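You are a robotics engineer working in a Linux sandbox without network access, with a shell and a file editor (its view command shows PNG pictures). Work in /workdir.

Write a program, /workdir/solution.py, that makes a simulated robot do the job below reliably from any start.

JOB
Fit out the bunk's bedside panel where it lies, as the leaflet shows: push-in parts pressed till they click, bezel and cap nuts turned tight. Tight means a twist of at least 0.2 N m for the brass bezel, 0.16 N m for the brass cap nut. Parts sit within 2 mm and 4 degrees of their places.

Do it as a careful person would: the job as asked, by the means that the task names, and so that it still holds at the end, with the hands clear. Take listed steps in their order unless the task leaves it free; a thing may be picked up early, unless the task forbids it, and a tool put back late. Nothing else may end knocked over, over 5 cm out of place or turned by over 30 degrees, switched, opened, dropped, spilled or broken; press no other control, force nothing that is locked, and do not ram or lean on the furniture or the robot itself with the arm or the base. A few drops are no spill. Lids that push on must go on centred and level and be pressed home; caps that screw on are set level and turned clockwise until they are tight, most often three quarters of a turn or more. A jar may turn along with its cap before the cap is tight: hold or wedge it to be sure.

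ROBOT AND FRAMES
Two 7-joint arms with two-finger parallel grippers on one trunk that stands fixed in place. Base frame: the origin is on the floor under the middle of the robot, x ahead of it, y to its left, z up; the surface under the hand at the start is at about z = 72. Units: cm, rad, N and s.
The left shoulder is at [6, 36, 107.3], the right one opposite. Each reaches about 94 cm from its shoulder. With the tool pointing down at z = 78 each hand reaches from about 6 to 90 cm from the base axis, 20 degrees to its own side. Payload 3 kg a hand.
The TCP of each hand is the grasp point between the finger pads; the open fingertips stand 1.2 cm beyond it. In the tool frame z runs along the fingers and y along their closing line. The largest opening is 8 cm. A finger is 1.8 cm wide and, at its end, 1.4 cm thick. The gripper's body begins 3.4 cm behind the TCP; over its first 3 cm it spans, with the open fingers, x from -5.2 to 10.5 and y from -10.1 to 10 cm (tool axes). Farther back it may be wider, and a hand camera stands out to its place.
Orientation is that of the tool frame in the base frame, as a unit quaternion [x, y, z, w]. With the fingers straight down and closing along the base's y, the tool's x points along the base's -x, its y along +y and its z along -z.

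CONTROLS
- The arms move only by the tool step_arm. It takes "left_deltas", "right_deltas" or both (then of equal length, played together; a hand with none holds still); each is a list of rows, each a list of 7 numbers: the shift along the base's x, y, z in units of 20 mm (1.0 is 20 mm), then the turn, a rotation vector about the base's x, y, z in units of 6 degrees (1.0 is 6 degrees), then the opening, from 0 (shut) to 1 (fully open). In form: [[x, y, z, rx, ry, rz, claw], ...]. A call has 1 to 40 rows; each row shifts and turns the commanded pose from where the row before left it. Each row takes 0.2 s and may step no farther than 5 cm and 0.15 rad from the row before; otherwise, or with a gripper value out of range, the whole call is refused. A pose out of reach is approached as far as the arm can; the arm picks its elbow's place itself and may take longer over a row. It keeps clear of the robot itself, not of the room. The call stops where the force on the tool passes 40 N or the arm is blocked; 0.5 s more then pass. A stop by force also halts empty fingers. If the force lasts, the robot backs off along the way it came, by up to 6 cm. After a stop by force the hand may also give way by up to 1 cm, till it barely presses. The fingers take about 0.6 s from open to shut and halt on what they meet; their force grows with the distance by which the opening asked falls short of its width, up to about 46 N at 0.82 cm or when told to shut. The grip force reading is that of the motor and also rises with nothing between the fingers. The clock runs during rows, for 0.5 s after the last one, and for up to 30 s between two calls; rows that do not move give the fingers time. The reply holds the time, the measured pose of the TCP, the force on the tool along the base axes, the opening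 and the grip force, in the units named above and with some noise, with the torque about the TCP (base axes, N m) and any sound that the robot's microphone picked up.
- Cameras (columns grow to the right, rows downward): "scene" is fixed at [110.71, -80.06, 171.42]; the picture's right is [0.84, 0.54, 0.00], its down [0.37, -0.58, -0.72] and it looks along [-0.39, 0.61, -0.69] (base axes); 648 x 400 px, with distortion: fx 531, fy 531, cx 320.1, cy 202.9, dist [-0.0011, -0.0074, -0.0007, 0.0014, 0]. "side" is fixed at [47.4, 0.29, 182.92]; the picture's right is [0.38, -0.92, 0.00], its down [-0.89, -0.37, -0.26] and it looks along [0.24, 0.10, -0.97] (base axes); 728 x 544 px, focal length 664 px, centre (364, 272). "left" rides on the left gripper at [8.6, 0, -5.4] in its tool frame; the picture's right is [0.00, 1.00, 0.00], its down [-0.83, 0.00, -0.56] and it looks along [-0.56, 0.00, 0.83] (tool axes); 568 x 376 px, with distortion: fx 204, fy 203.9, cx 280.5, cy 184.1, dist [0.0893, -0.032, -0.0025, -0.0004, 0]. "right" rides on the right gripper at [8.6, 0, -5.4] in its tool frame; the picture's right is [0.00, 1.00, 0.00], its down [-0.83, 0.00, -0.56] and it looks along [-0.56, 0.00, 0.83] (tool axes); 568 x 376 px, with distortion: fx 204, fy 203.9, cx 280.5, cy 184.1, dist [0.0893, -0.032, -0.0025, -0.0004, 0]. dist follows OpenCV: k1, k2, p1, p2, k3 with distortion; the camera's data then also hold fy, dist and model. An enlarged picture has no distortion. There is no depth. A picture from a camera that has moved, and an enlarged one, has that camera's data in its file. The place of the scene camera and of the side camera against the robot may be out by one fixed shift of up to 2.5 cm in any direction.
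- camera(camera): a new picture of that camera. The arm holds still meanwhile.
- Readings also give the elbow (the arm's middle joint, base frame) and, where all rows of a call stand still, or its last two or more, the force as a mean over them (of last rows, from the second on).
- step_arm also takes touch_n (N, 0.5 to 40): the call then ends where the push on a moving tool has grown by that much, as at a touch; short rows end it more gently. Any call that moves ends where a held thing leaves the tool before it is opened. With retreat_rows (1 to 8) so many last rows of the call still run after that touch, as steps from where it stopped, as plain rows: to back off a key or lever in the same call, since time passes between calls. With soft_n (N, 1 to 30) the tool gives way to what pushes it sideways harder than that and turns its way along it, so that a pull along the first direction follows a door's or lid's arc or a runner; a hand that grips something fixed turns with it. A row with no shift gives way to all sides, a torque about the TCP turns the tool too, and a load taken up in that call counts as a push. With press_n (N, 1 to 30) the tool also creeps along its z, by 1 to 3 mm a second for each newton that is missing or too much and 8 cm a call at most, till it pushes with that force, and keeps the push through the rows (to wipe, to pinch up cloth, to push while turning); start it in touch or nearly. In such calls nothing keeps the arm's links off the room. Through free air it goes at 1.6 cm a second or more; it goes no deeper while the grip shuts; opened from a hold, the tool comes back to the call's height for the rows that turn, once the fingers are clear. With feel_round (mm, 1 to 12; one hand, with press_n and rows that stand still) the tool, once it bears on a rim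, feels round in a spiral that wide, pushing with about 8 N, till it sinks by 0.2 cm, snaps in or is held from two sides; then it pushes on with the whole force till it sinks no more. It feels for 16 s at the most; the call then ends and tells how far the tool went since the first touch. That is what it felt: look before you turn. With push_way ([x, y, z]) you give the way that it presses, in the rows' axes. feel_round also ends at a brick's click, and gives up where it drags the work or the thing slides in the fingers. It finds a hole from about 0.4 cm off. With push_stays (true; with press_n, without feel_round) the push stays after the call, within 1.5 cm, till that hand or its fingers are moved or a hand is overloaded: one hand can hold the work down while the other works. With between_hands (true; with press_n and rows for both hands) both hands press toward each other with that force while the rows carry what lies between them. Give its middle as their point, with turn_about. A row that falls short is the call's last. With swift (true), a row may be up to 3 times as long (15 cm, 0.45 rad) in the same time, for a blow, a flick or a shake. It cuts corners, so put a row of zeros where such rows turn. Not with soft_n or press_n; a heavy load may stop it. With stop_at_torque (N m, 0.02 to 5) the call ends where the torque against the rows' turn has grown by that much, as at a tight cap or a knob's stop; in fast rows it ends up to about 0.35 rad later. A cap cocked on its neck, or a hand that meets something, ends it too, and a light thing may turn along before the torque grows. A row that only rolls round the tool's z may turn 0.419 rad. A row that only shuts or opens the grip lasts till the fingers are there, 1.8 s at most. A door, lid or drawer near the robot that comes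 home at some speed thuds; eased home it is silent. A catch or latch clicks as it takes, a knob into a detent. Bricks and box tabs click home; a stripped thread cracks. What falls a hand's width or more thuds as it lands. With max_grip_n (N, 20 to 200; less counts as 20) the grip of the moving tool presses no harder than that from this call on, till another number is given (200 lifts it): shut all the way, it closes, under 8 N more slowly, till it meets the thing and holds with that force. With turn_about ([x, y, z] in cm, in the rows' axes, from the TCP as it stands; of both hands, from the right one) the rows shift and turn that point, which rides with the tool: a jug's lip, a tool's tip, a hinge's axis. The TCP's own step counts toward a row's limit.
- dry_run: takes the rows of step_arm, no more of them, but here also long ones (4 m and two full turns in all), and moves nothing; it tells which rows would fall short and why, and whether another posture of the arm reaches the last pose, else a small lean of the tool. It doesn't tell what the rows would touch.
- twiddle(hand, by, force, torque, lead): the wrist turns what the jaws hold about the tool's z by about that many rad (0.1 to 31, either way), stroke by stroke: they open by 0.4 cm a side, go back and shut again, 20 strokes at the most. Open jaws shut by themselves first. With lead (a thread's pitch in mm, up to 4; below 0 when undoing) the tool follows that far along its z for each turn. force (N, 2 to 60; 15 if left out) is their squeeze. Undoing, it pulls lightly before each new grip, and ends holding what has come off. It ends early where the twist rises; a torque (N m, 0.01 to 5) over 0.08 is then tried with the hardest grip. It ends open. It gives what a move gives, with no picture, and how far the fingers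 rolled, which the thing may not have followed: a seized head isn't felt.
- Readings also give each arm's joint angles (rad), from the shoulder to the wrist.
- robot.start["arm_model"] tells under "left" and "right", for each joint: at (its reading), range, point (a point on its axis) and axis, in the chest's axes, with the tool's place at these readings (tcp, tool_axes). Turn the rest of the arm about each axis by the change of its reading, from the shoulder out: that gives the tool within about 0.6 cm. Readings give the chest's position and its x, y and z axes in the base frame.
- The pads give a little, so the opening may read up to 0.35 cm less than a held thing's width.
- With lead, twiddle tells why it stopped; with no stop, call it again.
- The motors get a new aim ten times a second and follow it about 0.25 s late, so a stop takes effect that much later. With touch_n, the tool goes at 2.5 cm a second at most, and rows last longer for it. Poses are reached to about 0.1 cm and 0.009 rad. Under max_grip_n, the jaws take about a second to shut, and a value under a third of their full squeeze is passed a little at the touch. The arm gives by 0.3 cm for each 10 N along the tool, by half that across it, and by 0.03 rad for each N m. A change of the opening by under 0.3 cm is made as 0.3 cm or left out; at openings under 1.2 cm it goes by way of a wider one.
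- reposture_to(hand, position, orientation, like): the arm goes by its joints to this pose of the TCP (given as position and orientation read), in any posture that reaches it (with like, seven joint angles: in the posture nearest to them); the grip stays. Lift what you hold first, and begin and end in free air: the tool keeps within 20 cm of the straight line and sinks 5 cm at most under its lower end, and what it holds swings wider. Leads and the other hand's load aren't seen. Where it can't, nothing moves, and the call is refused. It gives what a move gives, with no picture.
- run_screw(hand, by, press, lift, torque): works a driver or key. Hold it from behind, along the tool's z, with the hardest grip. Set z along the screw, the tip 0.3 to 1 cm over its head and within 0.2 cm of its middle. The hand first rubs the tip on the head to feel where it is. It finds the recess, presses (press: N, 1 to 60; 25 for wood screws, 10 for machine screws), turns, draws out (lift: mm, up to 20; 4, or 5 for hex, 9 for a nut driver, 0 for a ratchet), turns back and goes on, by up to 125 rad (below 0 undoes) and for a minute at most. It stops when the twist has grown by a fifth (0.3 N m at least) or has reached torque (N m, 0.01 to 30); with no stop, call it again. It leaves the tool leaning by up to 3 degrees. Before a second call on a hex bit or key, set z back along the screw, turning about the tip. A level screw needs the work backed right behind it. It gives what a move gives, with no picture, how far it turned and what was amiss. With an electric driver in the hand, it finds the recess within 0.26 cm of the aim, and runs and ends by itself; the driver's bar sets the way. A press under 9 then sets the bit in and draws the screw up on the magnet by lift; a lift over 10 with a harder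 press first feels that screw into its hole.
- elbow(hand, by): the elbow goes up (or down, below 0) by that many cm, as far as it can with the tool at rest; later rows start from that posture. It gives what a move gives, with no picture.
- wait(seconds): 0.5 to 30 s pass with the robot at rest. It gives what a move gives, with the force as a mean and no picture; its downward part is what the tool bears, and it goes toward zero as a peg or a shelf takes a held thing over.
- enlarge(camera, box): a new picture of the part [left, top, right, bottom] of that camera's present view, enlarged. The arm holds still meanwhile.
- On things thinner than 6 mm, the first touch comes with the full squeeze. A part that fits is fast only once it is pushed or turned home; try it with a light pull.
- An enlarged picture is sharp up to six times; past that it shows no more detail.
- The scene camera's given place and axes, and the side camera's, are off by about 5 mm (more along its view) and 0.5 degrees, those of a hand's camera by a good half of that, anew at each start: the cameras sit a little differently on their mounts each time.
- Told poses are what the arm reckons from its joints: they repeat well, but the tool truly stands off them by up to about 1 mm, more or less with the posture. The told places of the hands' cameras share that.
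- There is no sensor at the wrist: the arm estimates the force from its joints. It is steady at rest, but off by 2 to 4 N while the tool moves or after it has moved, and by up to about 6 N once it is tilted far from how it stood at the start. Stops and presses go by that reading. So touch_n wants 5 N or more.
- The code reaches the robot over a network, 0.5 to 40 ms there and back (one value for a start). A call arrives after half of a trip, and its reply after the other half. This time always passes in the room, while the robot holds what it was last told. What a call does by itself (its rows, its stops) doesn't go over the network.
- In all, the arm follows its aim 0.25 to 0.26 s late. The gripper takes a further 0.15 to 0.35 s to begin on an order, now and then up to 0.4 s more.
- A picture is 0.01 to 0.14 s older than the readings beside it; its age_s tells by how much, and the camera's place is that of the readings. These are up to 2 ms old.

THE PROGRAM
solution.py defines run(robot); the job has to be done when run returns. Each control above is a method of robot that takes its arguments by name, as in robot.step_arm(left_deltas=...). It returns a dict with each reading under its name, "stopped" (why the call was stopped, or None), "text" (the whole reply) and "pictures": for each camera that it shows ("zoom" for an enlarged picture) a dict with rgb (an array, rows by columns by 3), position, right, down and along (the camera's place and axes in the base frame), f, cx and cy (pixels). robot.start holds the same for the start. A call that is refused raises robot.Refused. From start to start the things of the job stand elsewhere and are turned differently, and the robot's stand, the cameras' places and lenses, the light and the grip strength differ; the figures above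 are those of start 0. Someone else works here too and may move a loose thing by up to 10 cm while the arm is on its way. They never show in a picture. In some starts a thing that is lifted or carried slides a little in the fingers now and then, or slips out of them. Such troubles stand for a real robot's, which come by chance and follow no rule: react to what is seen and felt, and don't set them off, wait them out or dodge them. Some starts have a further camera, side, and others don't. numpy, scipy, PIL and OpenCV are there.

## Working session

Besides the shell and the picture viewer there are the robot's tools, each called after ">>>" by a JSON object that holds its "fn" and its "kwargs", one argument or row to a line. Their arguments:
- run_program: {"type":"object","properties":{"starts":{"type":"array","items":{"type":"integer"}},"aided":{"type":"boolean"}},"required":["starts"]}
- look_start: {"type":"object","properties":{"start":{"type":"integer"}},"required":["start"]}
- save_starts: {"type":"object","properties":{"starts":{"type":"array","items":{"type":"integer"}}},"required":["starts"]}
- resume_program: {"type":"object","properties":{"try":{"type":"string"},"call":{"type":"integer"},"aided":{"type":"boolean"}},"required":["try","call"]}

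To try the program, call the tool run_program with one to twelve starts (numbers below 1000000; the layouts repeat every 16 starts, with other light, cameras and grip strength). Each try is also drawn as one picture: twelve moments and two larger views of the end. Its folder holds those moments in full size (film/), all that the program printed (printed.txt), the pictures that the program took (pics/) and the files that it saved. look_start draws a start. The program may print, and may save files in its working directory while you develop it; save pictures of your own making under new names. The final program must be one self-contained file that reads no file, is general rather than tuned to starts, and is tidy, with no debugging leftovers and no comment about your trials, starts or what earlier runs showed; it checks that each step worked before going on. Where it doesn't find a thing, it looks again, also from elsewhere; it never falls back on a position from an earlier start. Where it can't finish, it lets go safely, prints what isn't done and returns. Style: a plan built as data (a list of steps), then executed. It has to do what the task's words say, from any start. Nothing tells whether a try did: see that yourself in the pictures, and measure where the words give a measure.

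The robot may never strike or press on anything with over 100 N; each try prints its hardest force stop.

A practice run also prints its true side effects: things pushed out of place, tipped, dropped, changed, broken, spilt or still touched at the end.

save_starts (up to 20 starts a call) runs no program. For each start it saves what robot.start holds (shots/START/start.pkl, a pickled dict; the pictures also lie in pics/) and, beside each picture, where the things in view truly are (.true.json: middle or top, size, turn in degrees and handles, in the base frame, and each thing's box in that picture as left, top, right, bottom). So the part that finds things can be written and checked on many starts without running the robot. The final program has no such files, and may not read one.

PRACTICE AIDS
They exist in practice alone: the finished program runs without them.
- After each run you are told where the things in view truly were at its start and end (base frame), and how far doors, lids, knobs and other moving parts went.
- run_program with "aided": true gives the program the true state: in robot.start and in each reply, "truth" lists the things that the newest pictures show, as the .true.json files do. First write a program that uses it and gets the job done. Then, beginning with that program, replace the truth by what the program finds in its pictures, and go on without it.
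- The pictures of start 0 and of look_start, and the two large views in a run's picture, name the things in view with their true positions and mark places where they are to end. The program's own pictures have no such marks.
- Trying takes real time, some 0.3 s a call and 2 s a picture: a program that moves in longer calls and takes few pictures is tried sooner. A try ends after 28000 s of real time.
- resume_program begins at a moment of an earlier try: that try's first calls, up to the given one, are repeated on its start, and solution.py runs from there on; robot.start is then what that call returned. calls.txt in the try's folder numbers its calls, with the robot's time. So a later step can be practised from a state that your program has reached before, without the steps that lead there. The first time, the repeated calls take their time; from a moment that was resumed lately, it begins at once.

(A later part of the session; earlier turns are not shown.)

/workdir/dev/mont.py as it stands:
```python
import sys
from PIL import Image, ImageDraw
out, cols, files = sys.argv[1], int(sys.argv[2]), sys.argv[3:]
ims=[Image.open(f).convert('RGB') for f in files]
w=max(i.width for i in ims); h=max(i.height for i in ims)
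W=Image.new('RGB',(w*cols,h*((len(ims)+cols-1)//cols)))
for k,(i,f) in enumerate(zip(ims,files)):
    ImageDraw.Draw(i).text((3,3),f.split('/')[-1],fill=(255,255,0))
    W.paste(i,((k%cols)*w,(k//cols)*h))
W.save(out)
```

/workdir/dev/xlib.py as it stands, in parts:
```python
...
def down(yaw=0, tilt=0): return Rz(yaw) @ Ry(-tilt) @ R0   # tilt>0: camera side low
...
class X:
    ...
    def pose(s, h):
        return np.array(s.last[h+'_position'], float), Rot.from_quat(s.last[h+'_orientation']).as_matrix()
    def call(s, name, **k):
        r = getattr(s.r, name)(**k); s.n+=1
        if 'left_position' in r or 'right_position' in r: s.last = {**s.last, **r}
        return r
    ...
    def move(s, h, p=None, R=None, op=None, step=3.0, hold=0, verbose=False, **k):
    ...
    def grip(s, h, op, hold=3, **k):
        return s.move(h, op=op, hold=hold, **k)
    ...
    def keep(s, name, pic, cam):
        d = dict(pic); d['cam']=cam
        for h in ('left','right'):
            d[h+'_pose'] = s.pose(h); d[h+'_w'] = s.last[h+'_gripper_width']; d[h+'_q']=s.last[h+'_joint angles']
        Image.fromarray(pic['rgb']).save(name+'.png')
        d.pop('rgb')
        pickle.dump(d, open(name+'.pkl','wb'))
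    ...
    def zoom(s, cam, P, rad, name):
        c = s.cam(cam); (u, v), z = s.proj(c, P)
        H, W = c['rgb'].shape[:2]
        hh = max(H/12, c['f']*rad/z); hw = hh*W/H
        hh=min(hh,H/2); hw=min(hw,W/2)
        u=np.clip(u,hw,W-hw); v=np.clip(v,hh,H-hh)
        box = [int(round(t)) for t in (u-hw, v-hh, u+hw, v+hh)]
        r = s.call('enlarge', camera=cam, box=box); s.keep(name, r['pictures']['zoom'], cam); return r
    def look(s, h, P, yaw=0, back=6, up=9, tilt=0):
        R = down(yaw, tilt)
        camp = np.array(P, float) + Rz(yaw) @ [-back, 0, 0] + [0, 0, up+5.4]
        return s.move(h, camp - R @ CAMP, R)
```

View /tmp/a.png

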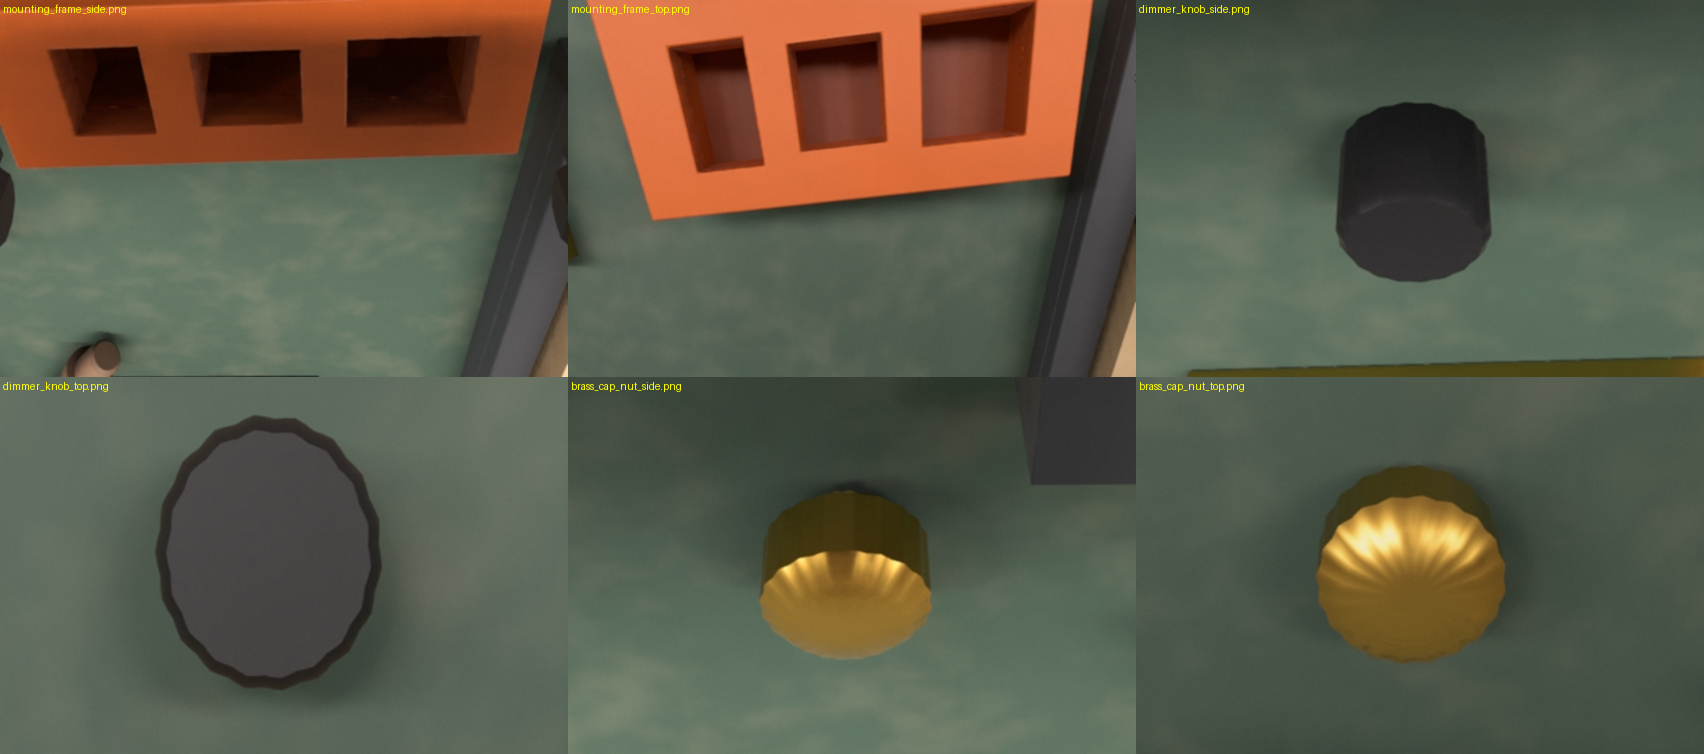

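```bash
cd /workdir; cat > dev/e2.py <<'EOF'
def run(robot):
    x = X(robot)
    def full(h,name):
        r=x.call('enlarge', camera=h, box=[0,0,568,376]); x.keep(name, r['pictures']['zoom'],h)
    def box(h,name,b):
        r=x.call('enlarge', camera=h, box=b); x.keep(name, r['pictures']['zoom'],h)
    x.move('left',[55,45,98],down(0))
    for h,sg in (('right',-1),('left',1)):
        k=0
        for P,yaw,back,up in (((73,7,75.5),0,8,14),((73,7,75.5),-sg*60,6,14),((73,7,75.5),-sg*120,4,16),((73,7,75.5),sg*40,14,16)):
            x.look(h,P,yaw,back,up); full(h,f'panel_{h}_{k}')
            for n,Q,rad in (('hole',(78,17.5,75.5),5),('slot',(78.4,-2,75.5),5),('bl',(66,22,75.5),5),('br',(66,-2,75.5),5)):
                x.zoom(h,Q,rad,f'panel_{h}_{k}_{n}')
            k+=1
        x.move(h,[55,sg*40,98],down(0))
    # leaflet
    x.move('left',[74,12,98],down(-10,30))
    for i,(yy,zz) in enumerate(((-8,76),(2,77),(2,92),(-8,92))):
        x.zoom('left',(95+(zz-76)*.55,yy,zz),4,f'leaflet{i}')
    full('left','leaflet_all')
    x.move('left',[55,40,98],down(0))
    # pegs, block, bar
    for n,P,rad in (('pegs',(76,-31,73),5),('block',(80,-23,73.5),4),('bar',(56.7,7,73),8),('barend',(55.2,-3,73),2.5)):
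        x.look('right',P,0,3,12); x.zoom('right',P,rad,n+'_top')
        x.look('right',P,60,12,8); x.zoom('right',P,rad,n+'_side')
    for yaw in (0,-60,60):
        x.look('right',(56.7,-28.8,73),135+yaw if yaw<=0 else 195,14,6); x.zoom('right',(56.7,-28.8,73),2,f'charge_{yaw}')
    x.move('right',[60,-10,100],down(90)); x.move('right',[60,-10,100],down(0))
    for op in (8,4,1.5,0):
        x.grip('right',op,5); print(op,x.last['right_gripper_width'],x.last['right_grasp_force'])
        box('right',f'fing{op}',[280-105,290-70,280+105,290+70])
    x.grip('right',4,5)
    # the right hand seen by the left camera
    x.move('left',[60,22,100],down(-90,40))
    for yaw in (0,90,-90,45):
        x.move('right',[60,-10,100],down(yaw)); x.zoom('left',(60,-10,106),12,f'hand{yaw}')
    x.move('right',[60,-10,100],down(0)); x.zoom('left',(60,-10,101),4,'finger_side')
    x.move('right',[60,-10,100],down(90)); x.zoom('left',(60,-10,101),4,'finger_front')
    x.move('right',[70,-36,95],down(0))
    for X_,tilt in ((84,0),(85.5,0),(86.5,0),(87.5,0),(91,20),(92,20),(93,30),(94,40)):
        p0,R_=x.pose('right'); w=Rot.from_matrix(down(0,tilt)@R_.T).as_rotvec()
        r=robot.dry_run(right_deltas=[[*((np.array([X_,-36,78])-p0)/2),*(np.degrees(w)/6),1]]); print(X_,tilt,r)
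EOF
cat dev/xlib.py dev/e2.py > solution.py
```

```text
(no output)
```

>>> {"fn": "run_program", "kwargs": {
  "starts": [0]
}}

```text
start 0: the program ran to its end; ended at 108 s after 113 calls; force stops 0; side effects: none; picture: runs/004_start0/film.png
truly, at the start (base frame, cm): opal lens middle [58.6, 42.6, 72.6], turned -104.0 degrees; ledge board middle [83.4, 38.5, 74.9], turned -90.0 degrees; book bar middle [56.7, 7.1, 72.5], turned 81.0 degrees; light can middle [67.7, 53.1, 73.9], turned -85.0 degrees; lamp module middle [90.2, 36.6, 73.4], turned 118.0 degrees; brass bezel middle [58.5, 33.9, 73.5], turned -46.0 degrees; mounting frame middle [63.4, -19.8, 73.7], turned 95.0 degrees; rocker insert middle [88.7, -9.1, 72.8], turned 8.0 degrees; charging insert middle [56.7, -28.8, 73.0], turned 135.0 degrees; dimmer insert middle [87.4, -22.7, 73.2], turned 33.0 degrees; switch cover middle [65.4, -34.6, 72.6], turned -88.0 degrees; dimmer knob middle [56.8, -36.3, 72.8], turned 116.0 degrees; left ledge bracket middle [75.9, 43.5, 76.7], turned -90.0 degrees; brass cap nut middle [85.6, -29.9, 72.9], turned 103.0 degrees; right ledge bracket middle [75.9, 33.5, 76.7], turned -90.0 degrees; brass cap nut middle [55.3, -9.9, 72.9], turned 173.0 degrees
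truly, at the end (base frame, cm): opal lens middle [58.6, 42.6, 72.6], turned -104.0 degrees; ledge board middle [83.4, 38.5, 74.9], turned -90.0 degrees; book bar middle [56.7, 7.1, 72.5], turned 81.0 degrees; light can middle [67.7, 53.1, 73.9], turned -85.0 degrees; lamp module middle [90.2, 36.6, 73.4], turned 118.0 degrees; brass bezel middle [58.5, 33.9, 73.5], turned -46.0 degrees; mounting frame middle [63.4, -19.8, 73.7], turned 95.0 degrees; rocker insert middle [88.7, -9.1, 72.8], turned 8.0 degrees; charging insert middle [56.7, -28.8, 73.0], turned 135.0 degrees; dimmer insert middle [87.4, -22.7, 73.2], turned 33.0 degrees; switch cover middle [65.4, -34.6, 72.6], turned -88.0 degrees; dimmer knob middle [56.8, -36.3, 72.8], turned 116.0 degrees; left ledge bracket middle [75.9, 43.5, 76.7], turned -90.0 degrees; brass cap nut middle [85.6, -29.9, 72.9], turned 103.0 degrees; right ledge bracket middle [75.9, 33.5, 76.7], turned -90.0 degrees; brass cap nut middle [55.3, -9.9, 72.9], turned 173.0 degrees
osture reaches the last pose from here; it does with the tool turned by [0.367, -0.367, 0.0] rad about the base axes)', 'right hand would fall short': 'row 1 (row 1: joint 7 at its end (1 is at the shoulder); short by 43.1 cm and 1.431 rad; no clear posture reaches the last pose from here; it does with the tool turned by [0.367, -0.367, 0.0] rad about the base axes)', 'pictures': {}}
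87.5 0 {'stopped': None, 'text': 'right hand would fall short: row 1 (row 1: joint 7 at its end (1 is at the shoulder); short by 43.7 cm and 1.431 rad; no clear posture reaches the last pose from here; it does with the tool turned by [0.0, -0.524, 0.0] rad about the base axes)', 'right hand would fall short': 'row 1 (row 1: joint 7 at its end (1 is at the shoulder); short by 43.7 cm and 1.431 rad; no clear posture reaches the last pose from here; it does with the tool turned by [0.0, -0.524, 0.0] rad about the base axes)', 'pictures': {}}
91 20 {'stopped': None, 'text': 'right hand would fall short: row 1 (row 1: joint 7 at its end (1 is at the shoulder); short by 46.0 cm and 1.466 rad; another posture of the arm reaches the last pose)', 'right hand would fall short': 'row 1 (row 1: joint 7 at its end (1 is at the shoulder); short by 46.0 cm and 1.466 rad; another posture of the arm reaches the last pose)', 'pictures': {}}
92 20 {'stopped': None, 'text': 'right hand would fall short: row 1 (row 1: joint 7 at its end (1 is at the shoulder); short by 46.7 cm and 1.466 rad; another posture of the arm reaches the last pose)', 'right hand would fall short': 'row 1 (row 1: joint 7 at its end (1 is at the shoulder); short by 46.7 cm and 1.466 rad; another posture of the arm reaches the last pose)', 'pictures': {}}
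93 30 {'stopped': None, 'text': 'right hand would fall short: row 1 (row 1: joint 7 at its end (1 is at the shoulder); short by 47.3 cm and 1.518 rad; another posture of the arm reaches the last pose)', 'right hand would fall short': 'row 1 (row 1: joint 7 at its end (1 is at the shoulder); short by 47.3 cm and 1.518 rad; another posture of the arm reaches the last pose)', 'pictures': {}}
94 40 {'stopped': None, 'text': 'right hand would fall short: row 1 (row 1: joint 7 at its end (1 is at the shoulder); short by 48.0 cm and 1.571 rad; another posture of the arm reaches the last pose)', 'right hand would fall short': 'row 1 (row 1: joint 7 at its end (1 is at the shoulder); short by 48.0 cm and 1.571 rad; another posture of the arm reaches the last pose)', 'pictures': {}}
```

```bash
cd /workdir/runs/004_start0; cut -c1-250 printed.txt | head -30;  python3 ../../dev/mont.py /tmp/a.png 3 hand*png finger*png fing8.png fing4.png fing0.png;  python3 ../../dev/mont.py /tmp/b.png 3 leaflet?.png pegs*png block*png barend*png charge_0.png charge_60.png
```

```text
  pos err right [-0.55 -1.49 -0.04]
8 8.0 0.0
4 4.0 0.1
1.5 1.5 0.1
0 0.0 35.6
  pos err right [-9.96 25.97  4.92]
84 0 {'stopped': None, 'text': 'right hand would fall short: row 1 (row 1: joint 7 at its end (1 is at the shoulder); short by 41.6 cm and 1.431 rad; another posture of the arm reaches the last pose)', 'right hand would fall short': 'row 1 (row 1: jo
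85.5 0 {'stopped': None, 'text': 'right hand would fall short: row 1 (row 1: joint 7 at its end (1 is at the shoulder); short by 42.5 cm and 1.431 rad; another posture of the arm reaches the last pose)', 'right hand would fall short': 'row 1 (row 1: 
86.5 0 {'stopped': None, 'text': 'right hand would fall short: row 1 (row 1: joint 7 at its end (1 is at the shoulder); short by 43.1 cm and 1.431 rad; no clear posture reaches the last pose from here; it does with the tool turned by [0.367, -0.367, 
87.5 0 {'stopped': None, 'text': 'right hand would fall short: row 1 (row 1: joint 7 at its end (1 is at the shoulder); short by 43.7 cm and 1.431 rad; no clear posture reaches the last pose from here; it does with the tool turned by [0.0, -0.524, 0.
91 20 {'stopped': None, 'text': 'right hand would fall short: row 1 (row 1: joint 7 at its end (1 is at the shoulder); short by 46.0 cm and 1.466 rad; another posture of the arm reaches the last pose)', 'right hand would fall short': 'row 1 (row 1: j
92 20 {'stopped': None, 'text': 'right hand would fall short: row 1 (row 1: joint 7 at its end (1 is at the shoulder); short by 46.7 cm and 1.466 rad; another posture of the arm reaches the last pose)', 'right hand would fall short': 'row 1 (row 1: j
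93 30 {'stopped': None, 'text': 'right hand would fall short: row 1 (row 1: joint 7 at its end (1 is at the shoulder); short by 47.3 cm and 1.518 rad; another posture of the arm reaches the last pose)', 'right hand would fall short': 'row 1 (row 1: j
94 40 {'stopped': None, 'text': 'right hand would fall short: row 1 (row 1: joint 7 at its end (1 is at the shoulder); short by 48.0 cm and 1.571 rad; another posture of the arm reaches the last pose)', 'right hand would fall short': 'row 1 (row 1: j
```

View /tmp/a.png

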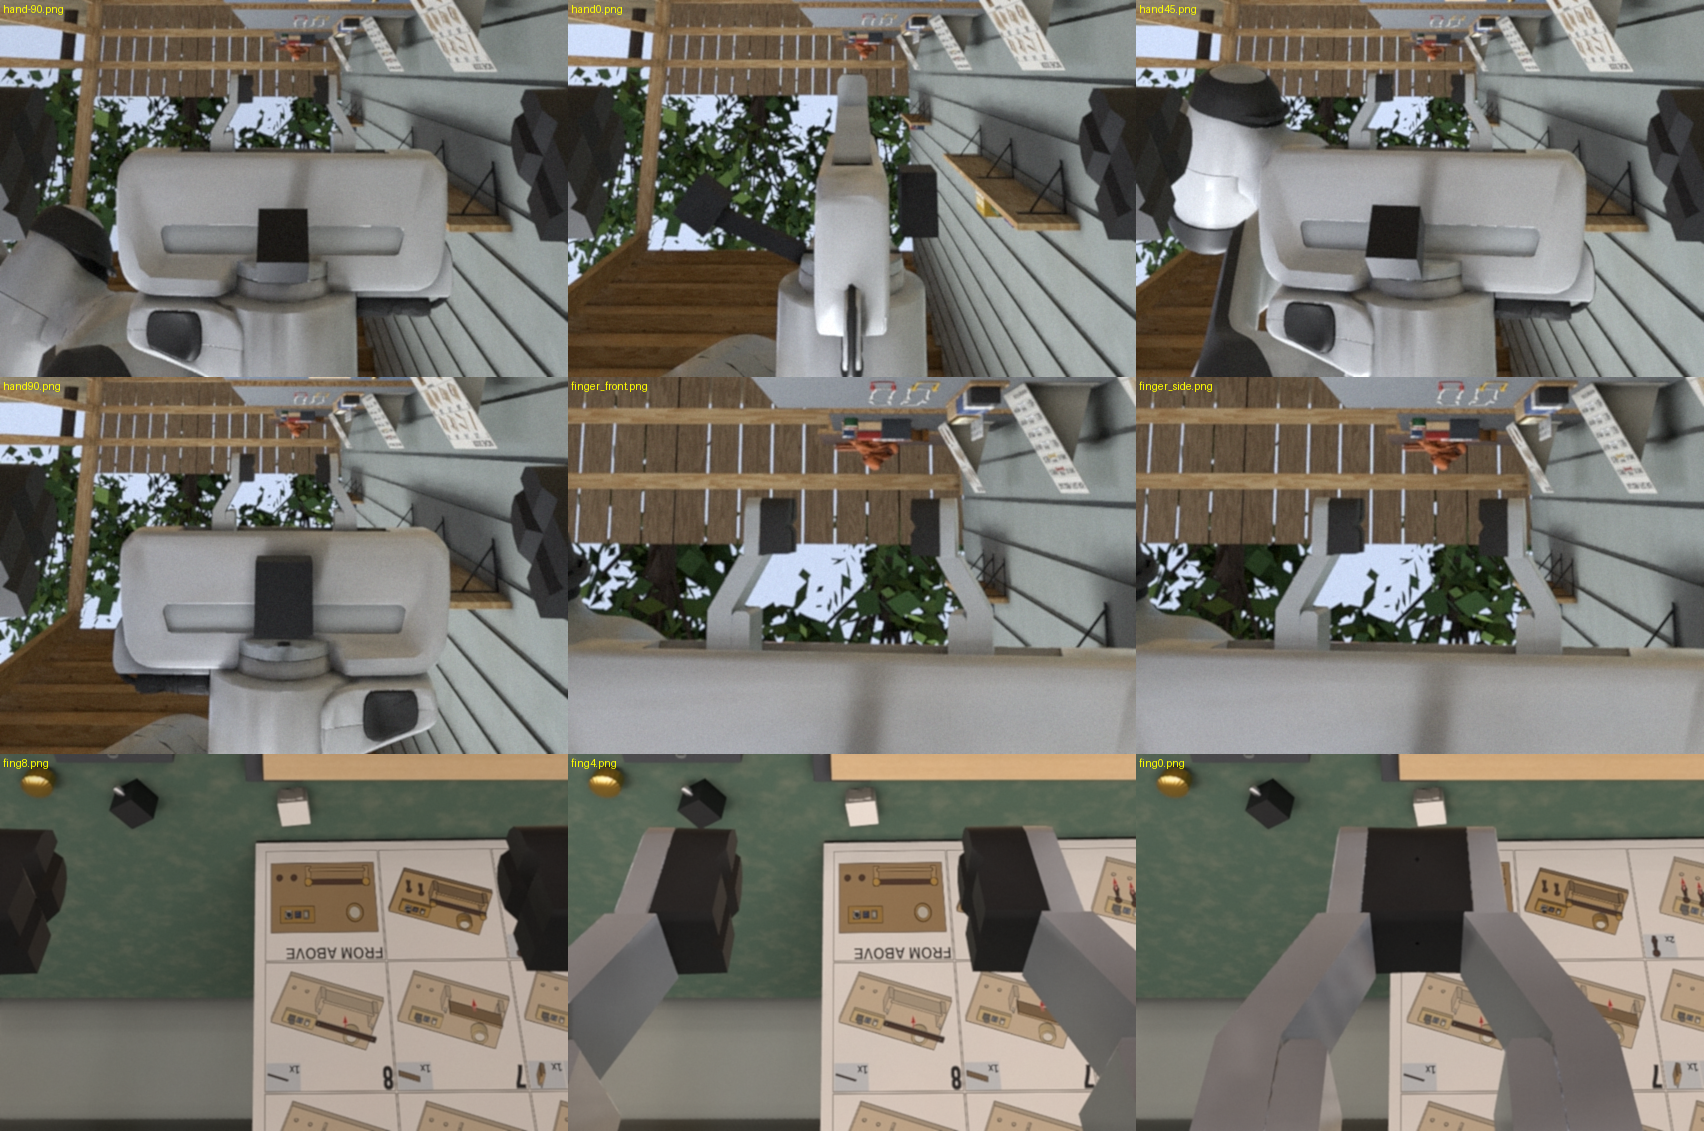

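View /tmp/b.png

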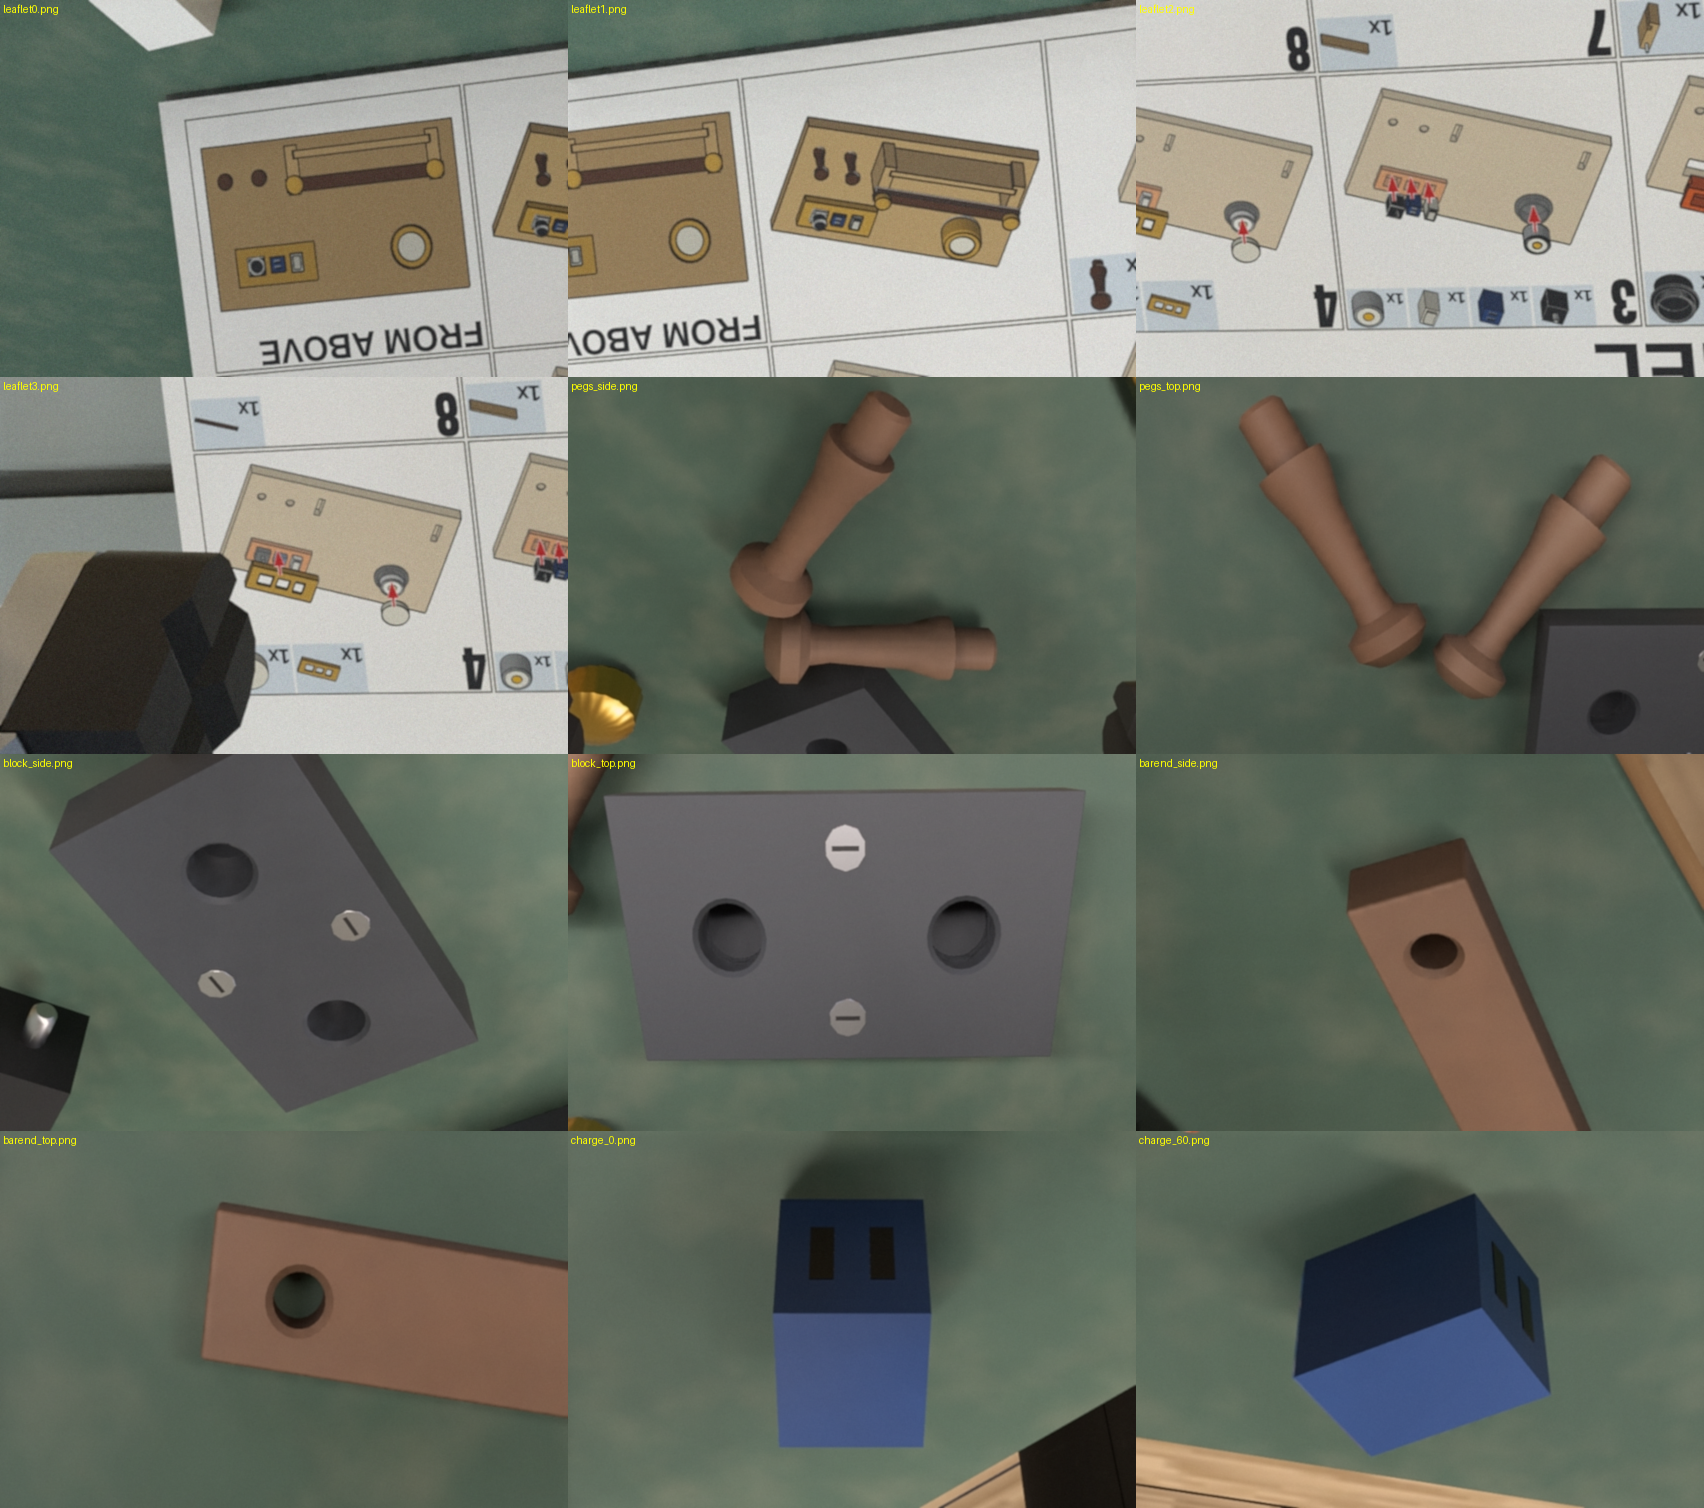

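```bash
cd /workdir/runs/004_start0; python3 ../../dev/mont.py /tmp/a.png 3 panel_right_0*png panel_right_2.png panel_left_1*png panel_left_3.png
```

```text
(no output)
```

View /tmp/a.png

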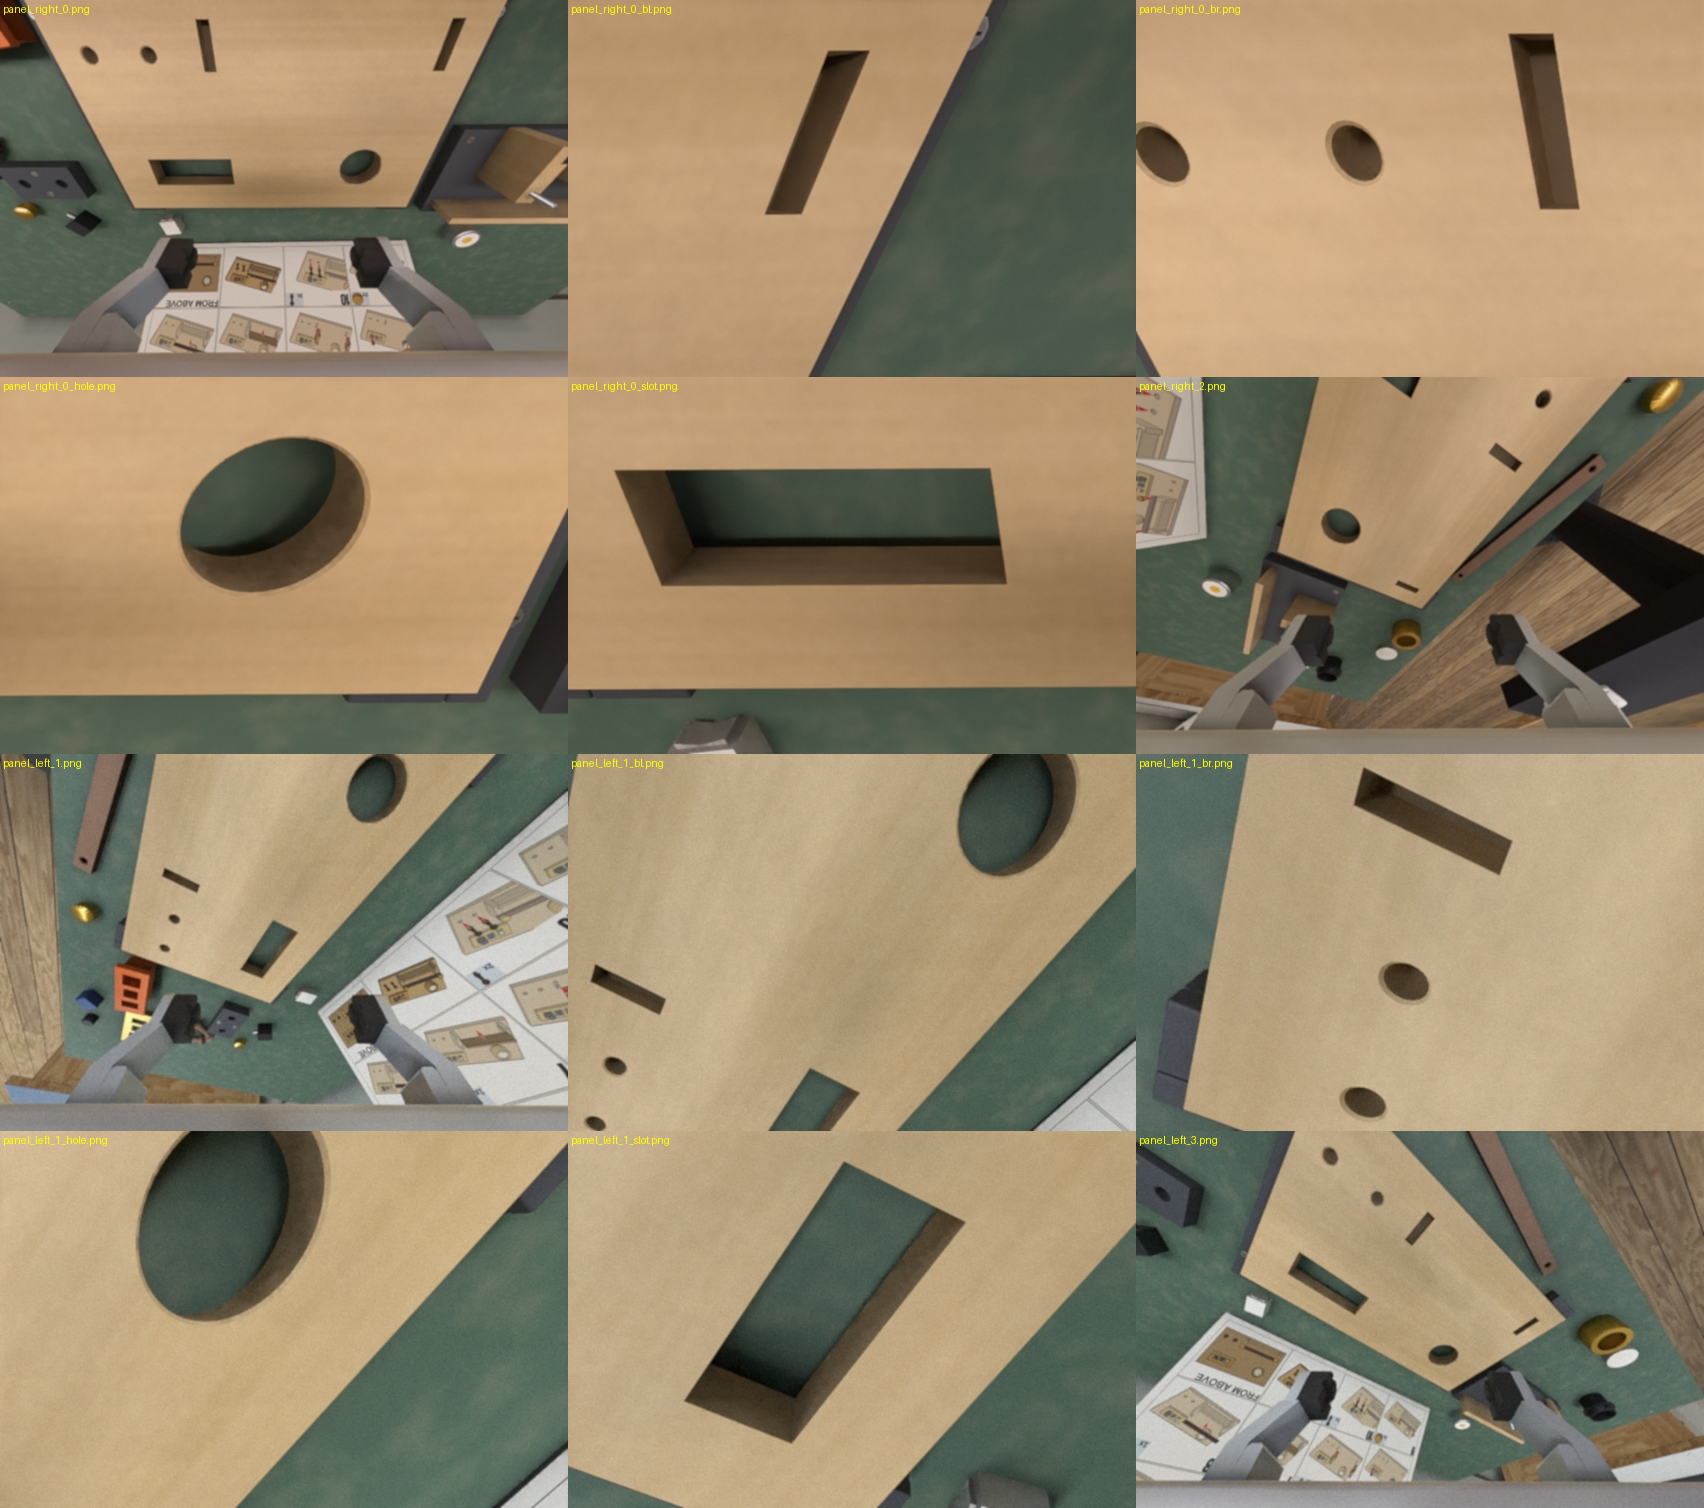

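```bash
cd /workdir; python3 - <<'EOF'
import pickle, glob, numpy as np
from scipy.spatial.transform import Rotation as Rot
np.set_printoptions(precision=3, suppress=True, linewidth=160)
M0=np.array([[0,1,0],[-.8276,0,-.5614],[-.5614,0,.8276]]).T
for f in sorted(glob.glob('runs/004_start0/panel_*_?.pkl'))+sorted(glob.glob('runs/004_start0/panel_*_hole.pkl'))[:3]+sorted(glob.glob('runs/003_start0/*_top.pkl')):
    d=pickle.load(open(f,'rb')); p,R=d[d['cam']+'_pose']
    C=np.array([d['right'],d['down'],d['along']]).T
    print(f[16:].ljust(30), R.T@(d['position']-p), np.degrees(Rot.from_matrix(R.T@C@M0.T).as_rotvec()), d['f'],d['cx'],d['cy'],d['age_s'])
for s in range(6):
    D=pickle.load(open(f'shots/{s}/start.pkl','rb'))
    for h in ('left','right'):
        d=D['pictures'][h]; p=np.array(D[h+'_position']); R=Rot.from_quat(D[h+'_orientation']).as_matrix()
        C=np.array([d['right'],d['down'],d['along']]).T
        print(s,h, R.T@(d['position']-p), np.degrees(Rot.from_matrix(R.T@C@M0.T).as_rotvec()), d['f'],d['cx'],d['cy'],d['dist'],d['rgb'].shape)
EOF
```

```text
panel_left_0.pkl               [ 8.631  0.051 -5.353] [-0.08  -0.001 -0.029] 198.8 274.9 178.1 0.021
panel_left_1.pkl               [ 8.677 -0.01  -5.369] [-0.     0.067 -0.021] 198.8 274.9 178.1 0.036
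panel_left_2.pkl               [ 8.625 -0.059 -5.369] [ 0.127 -0.067 -0.033] 198.8 274.9 178.1 0.041
panel_left_3.pkl               [ 8.594  0.077 -5.348] [-0.103  0.005  0.063] 198.8 274.9 178.1 0.031
panel_right_0.pkl              [ 8.52  -0.061 -5.48 ] [-0.122  0.071 -0.003] 198.8 274.9 178.1 0.048
panel_right_1.pkl              [ 8.528 -0.09  -5.483] [-0.088  0.039 -0.047] 198.8 274.9 178.1 0.027
panel_right_2.pkl              [ 8.694 -0.046 -5.462] [-0.102 -0.222  0.039] 198.8 274.9 178.1 0.042
panel_right_3.pkl              [ 8.516  0.014 -5.476] [ 0.085  0.102 -0.092] 198.8 274.9 178.1 0.022
panel_left_0_hole.pkl          [ 8.661  0.041 -5.323] [-0.022 -0.011  0.005] 887.1 -105.0 190.4 0.027
panel_left_1_hole.pkl          [ 8.68  -0.054 -5.369] [ 0.01   0.047 -0.135] 619.1 -89.2 529.5 0.032
panel_left_2_hole.pkl          [ 8.654 -0.088 -5.379] [ 0.13  -0.087 -0.14 ] 519.7 322.0 450.0 0.038
brass_bezel_top.pkl            [ 8.64   0.061 -5.36 ] [-0.064  0.059 -0.055] 697.6 285.3 605.3 0.017
brass_cap_nut_top.pkl          [ 8.522 -0.029 -5.466] [-0.102  0.044  0.052] 1225.6 242.1 328.6 0.017
charging_insert_top.pkl        [ 8.512 -0.04  -5.456] [-0.109  0.015 -0.031] 1123.3 291.7 938.3 0.031
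dimmer_insert_top.pkl          [ 8.543 -0.035 -5.489] [-0.097  0.099 -0.014] 1220.6 227.8 155.6 0.035
dimmer_knob_top.pkl            [ 8.498 -0.023 -5.464] [-0.094  0.061 -0.018] 1229.3 283.9 1029.1 0.03
lamp_module_top.pkl            [ 8.64  0.05 -5.33] [-0.085  0.046 -0.01 ] 1226.9 360.7 224.3 0.043
left_ledge_bracket_top.pkl     [ 8.62   0.059 -5.34 ] [-0.097  0.014  0.049] 521.5 282.5 452.5 0.031
light_can_top.pkl              [ 8.641  0.049 -5.343] [-0.08   0.016 -0.011] 693.7 283.7 603.0 0.04
mounting_frame_top.pkl         [ 8.531 -0.041 -5.483] [-0.124 -0.011  0.029] 498.0 281.5 431.1 0.039
opal_lens_top.pkl              [ 8.631  0.039 -5.343] [-0.151  0.014  0.013] 929.7 285.8 805.8 0.027
right_ledge_bracket_top.pkl    [ 8.632  0.049 -5.345] [-0.079 -0.016 -0.033] 517.0 284.9 449.0 0.018
rocker_insert_top.pkl          [ 8.52 -0.08 -5.48] [-0.104  0.046 -0.054] 1228.0 -105.5 -5.8 0.017
switch_cover_top.pkl           [ 8.543 -0.062 -5.499] [-0.087  0.006  0.027] 495.9 282.6 430.0 0.04
0 left [ 8.65  0.05 -5.36] [-0.072 -0.    -0.021] 204.0 280.5 184.1 [ 0.089 -0.032 -0.003 -0.     0.   ] (376, 568, 3)
0 right [ 8.52 -0.05 -5.45] [-0.084 -0.016  0.003] 204.0 280.5 184.1 [ 0.089 -0.032 -0.003 -0.     0.   ] (376, 568, 3)
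1 left [ 8.63 -0.07 -5.35] [ 0.003 -0.065  0.069] 204.0 280.5 184.1 [ 0.089 -0.032 -0.003 -0.     0.   ] (376, 568, 3)
1 right [ 8.65  0.12 -5.49] [ 0.009 -0.049  0.102] 204.0 280.5 184.1 [ 0.089 -0.032 -0.003 -0.     0.   ] (376, 568, 3)
2 left [ 8.59   0.057 -5.33 ] [-0.013 -0.016  0.017] 204.0 280.5 184.1 [ 0.089 -0.032 -0.003 -0.     0.   ] (376, 568, 3)
2 right [ 8.619 -0.157 -5.497] [ 0.017 -0.009 -0.028] 204.0 280.5 184.1 [ 0.089 -0.032 -0.003 -0.     0.   ] (376, 568, 3)
3 left [ 8.55  0.07 -5.34] [-0.046 -0.045 -0.005] 204.0 280.5 184.1 [ 0.089 -0.032 -0.003 -0.     0.   ] (376, 568, 3)
3 right [ 8.661 -0.167 -5.483] [-0.03  -0.053 -0.058] 204.0 280.5 184.1 [ 0.089 -0.032 -0.003 -0.     0.   ] (376, 568, 3)
4 left [ 8.641 -0.089 -5.33 ] [-0.021 -0.034  0.038] 204.0 280.5 184.1 [ 0.089 -0.032 -0.003 -0.     0.   ] (376, 568, 3)
4 right [ 8.73  0.13 -5.47] [ 0.03  -0.041 -0.049] 204.0 280.5 184.1 [ 0.089 -0.032 -0.003 -0.     0.   ] (376, 568, 3)
5 left [ 8.69   0.082 -5.32 ] [-0.01  -0.006  0.015] 204.0 280.5 184.1 [ 0.089 -0.032 -0.003 -0.     0.   ] (376, 568, 3)
5 right [ 8.45 -0.05 -5.52] [ 0.029 -0.008  0.021] 204.0 280.5 184.1 [ 0.089 -0.032 -0.003 -0.     0.   ] (376, 568, 3)
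```

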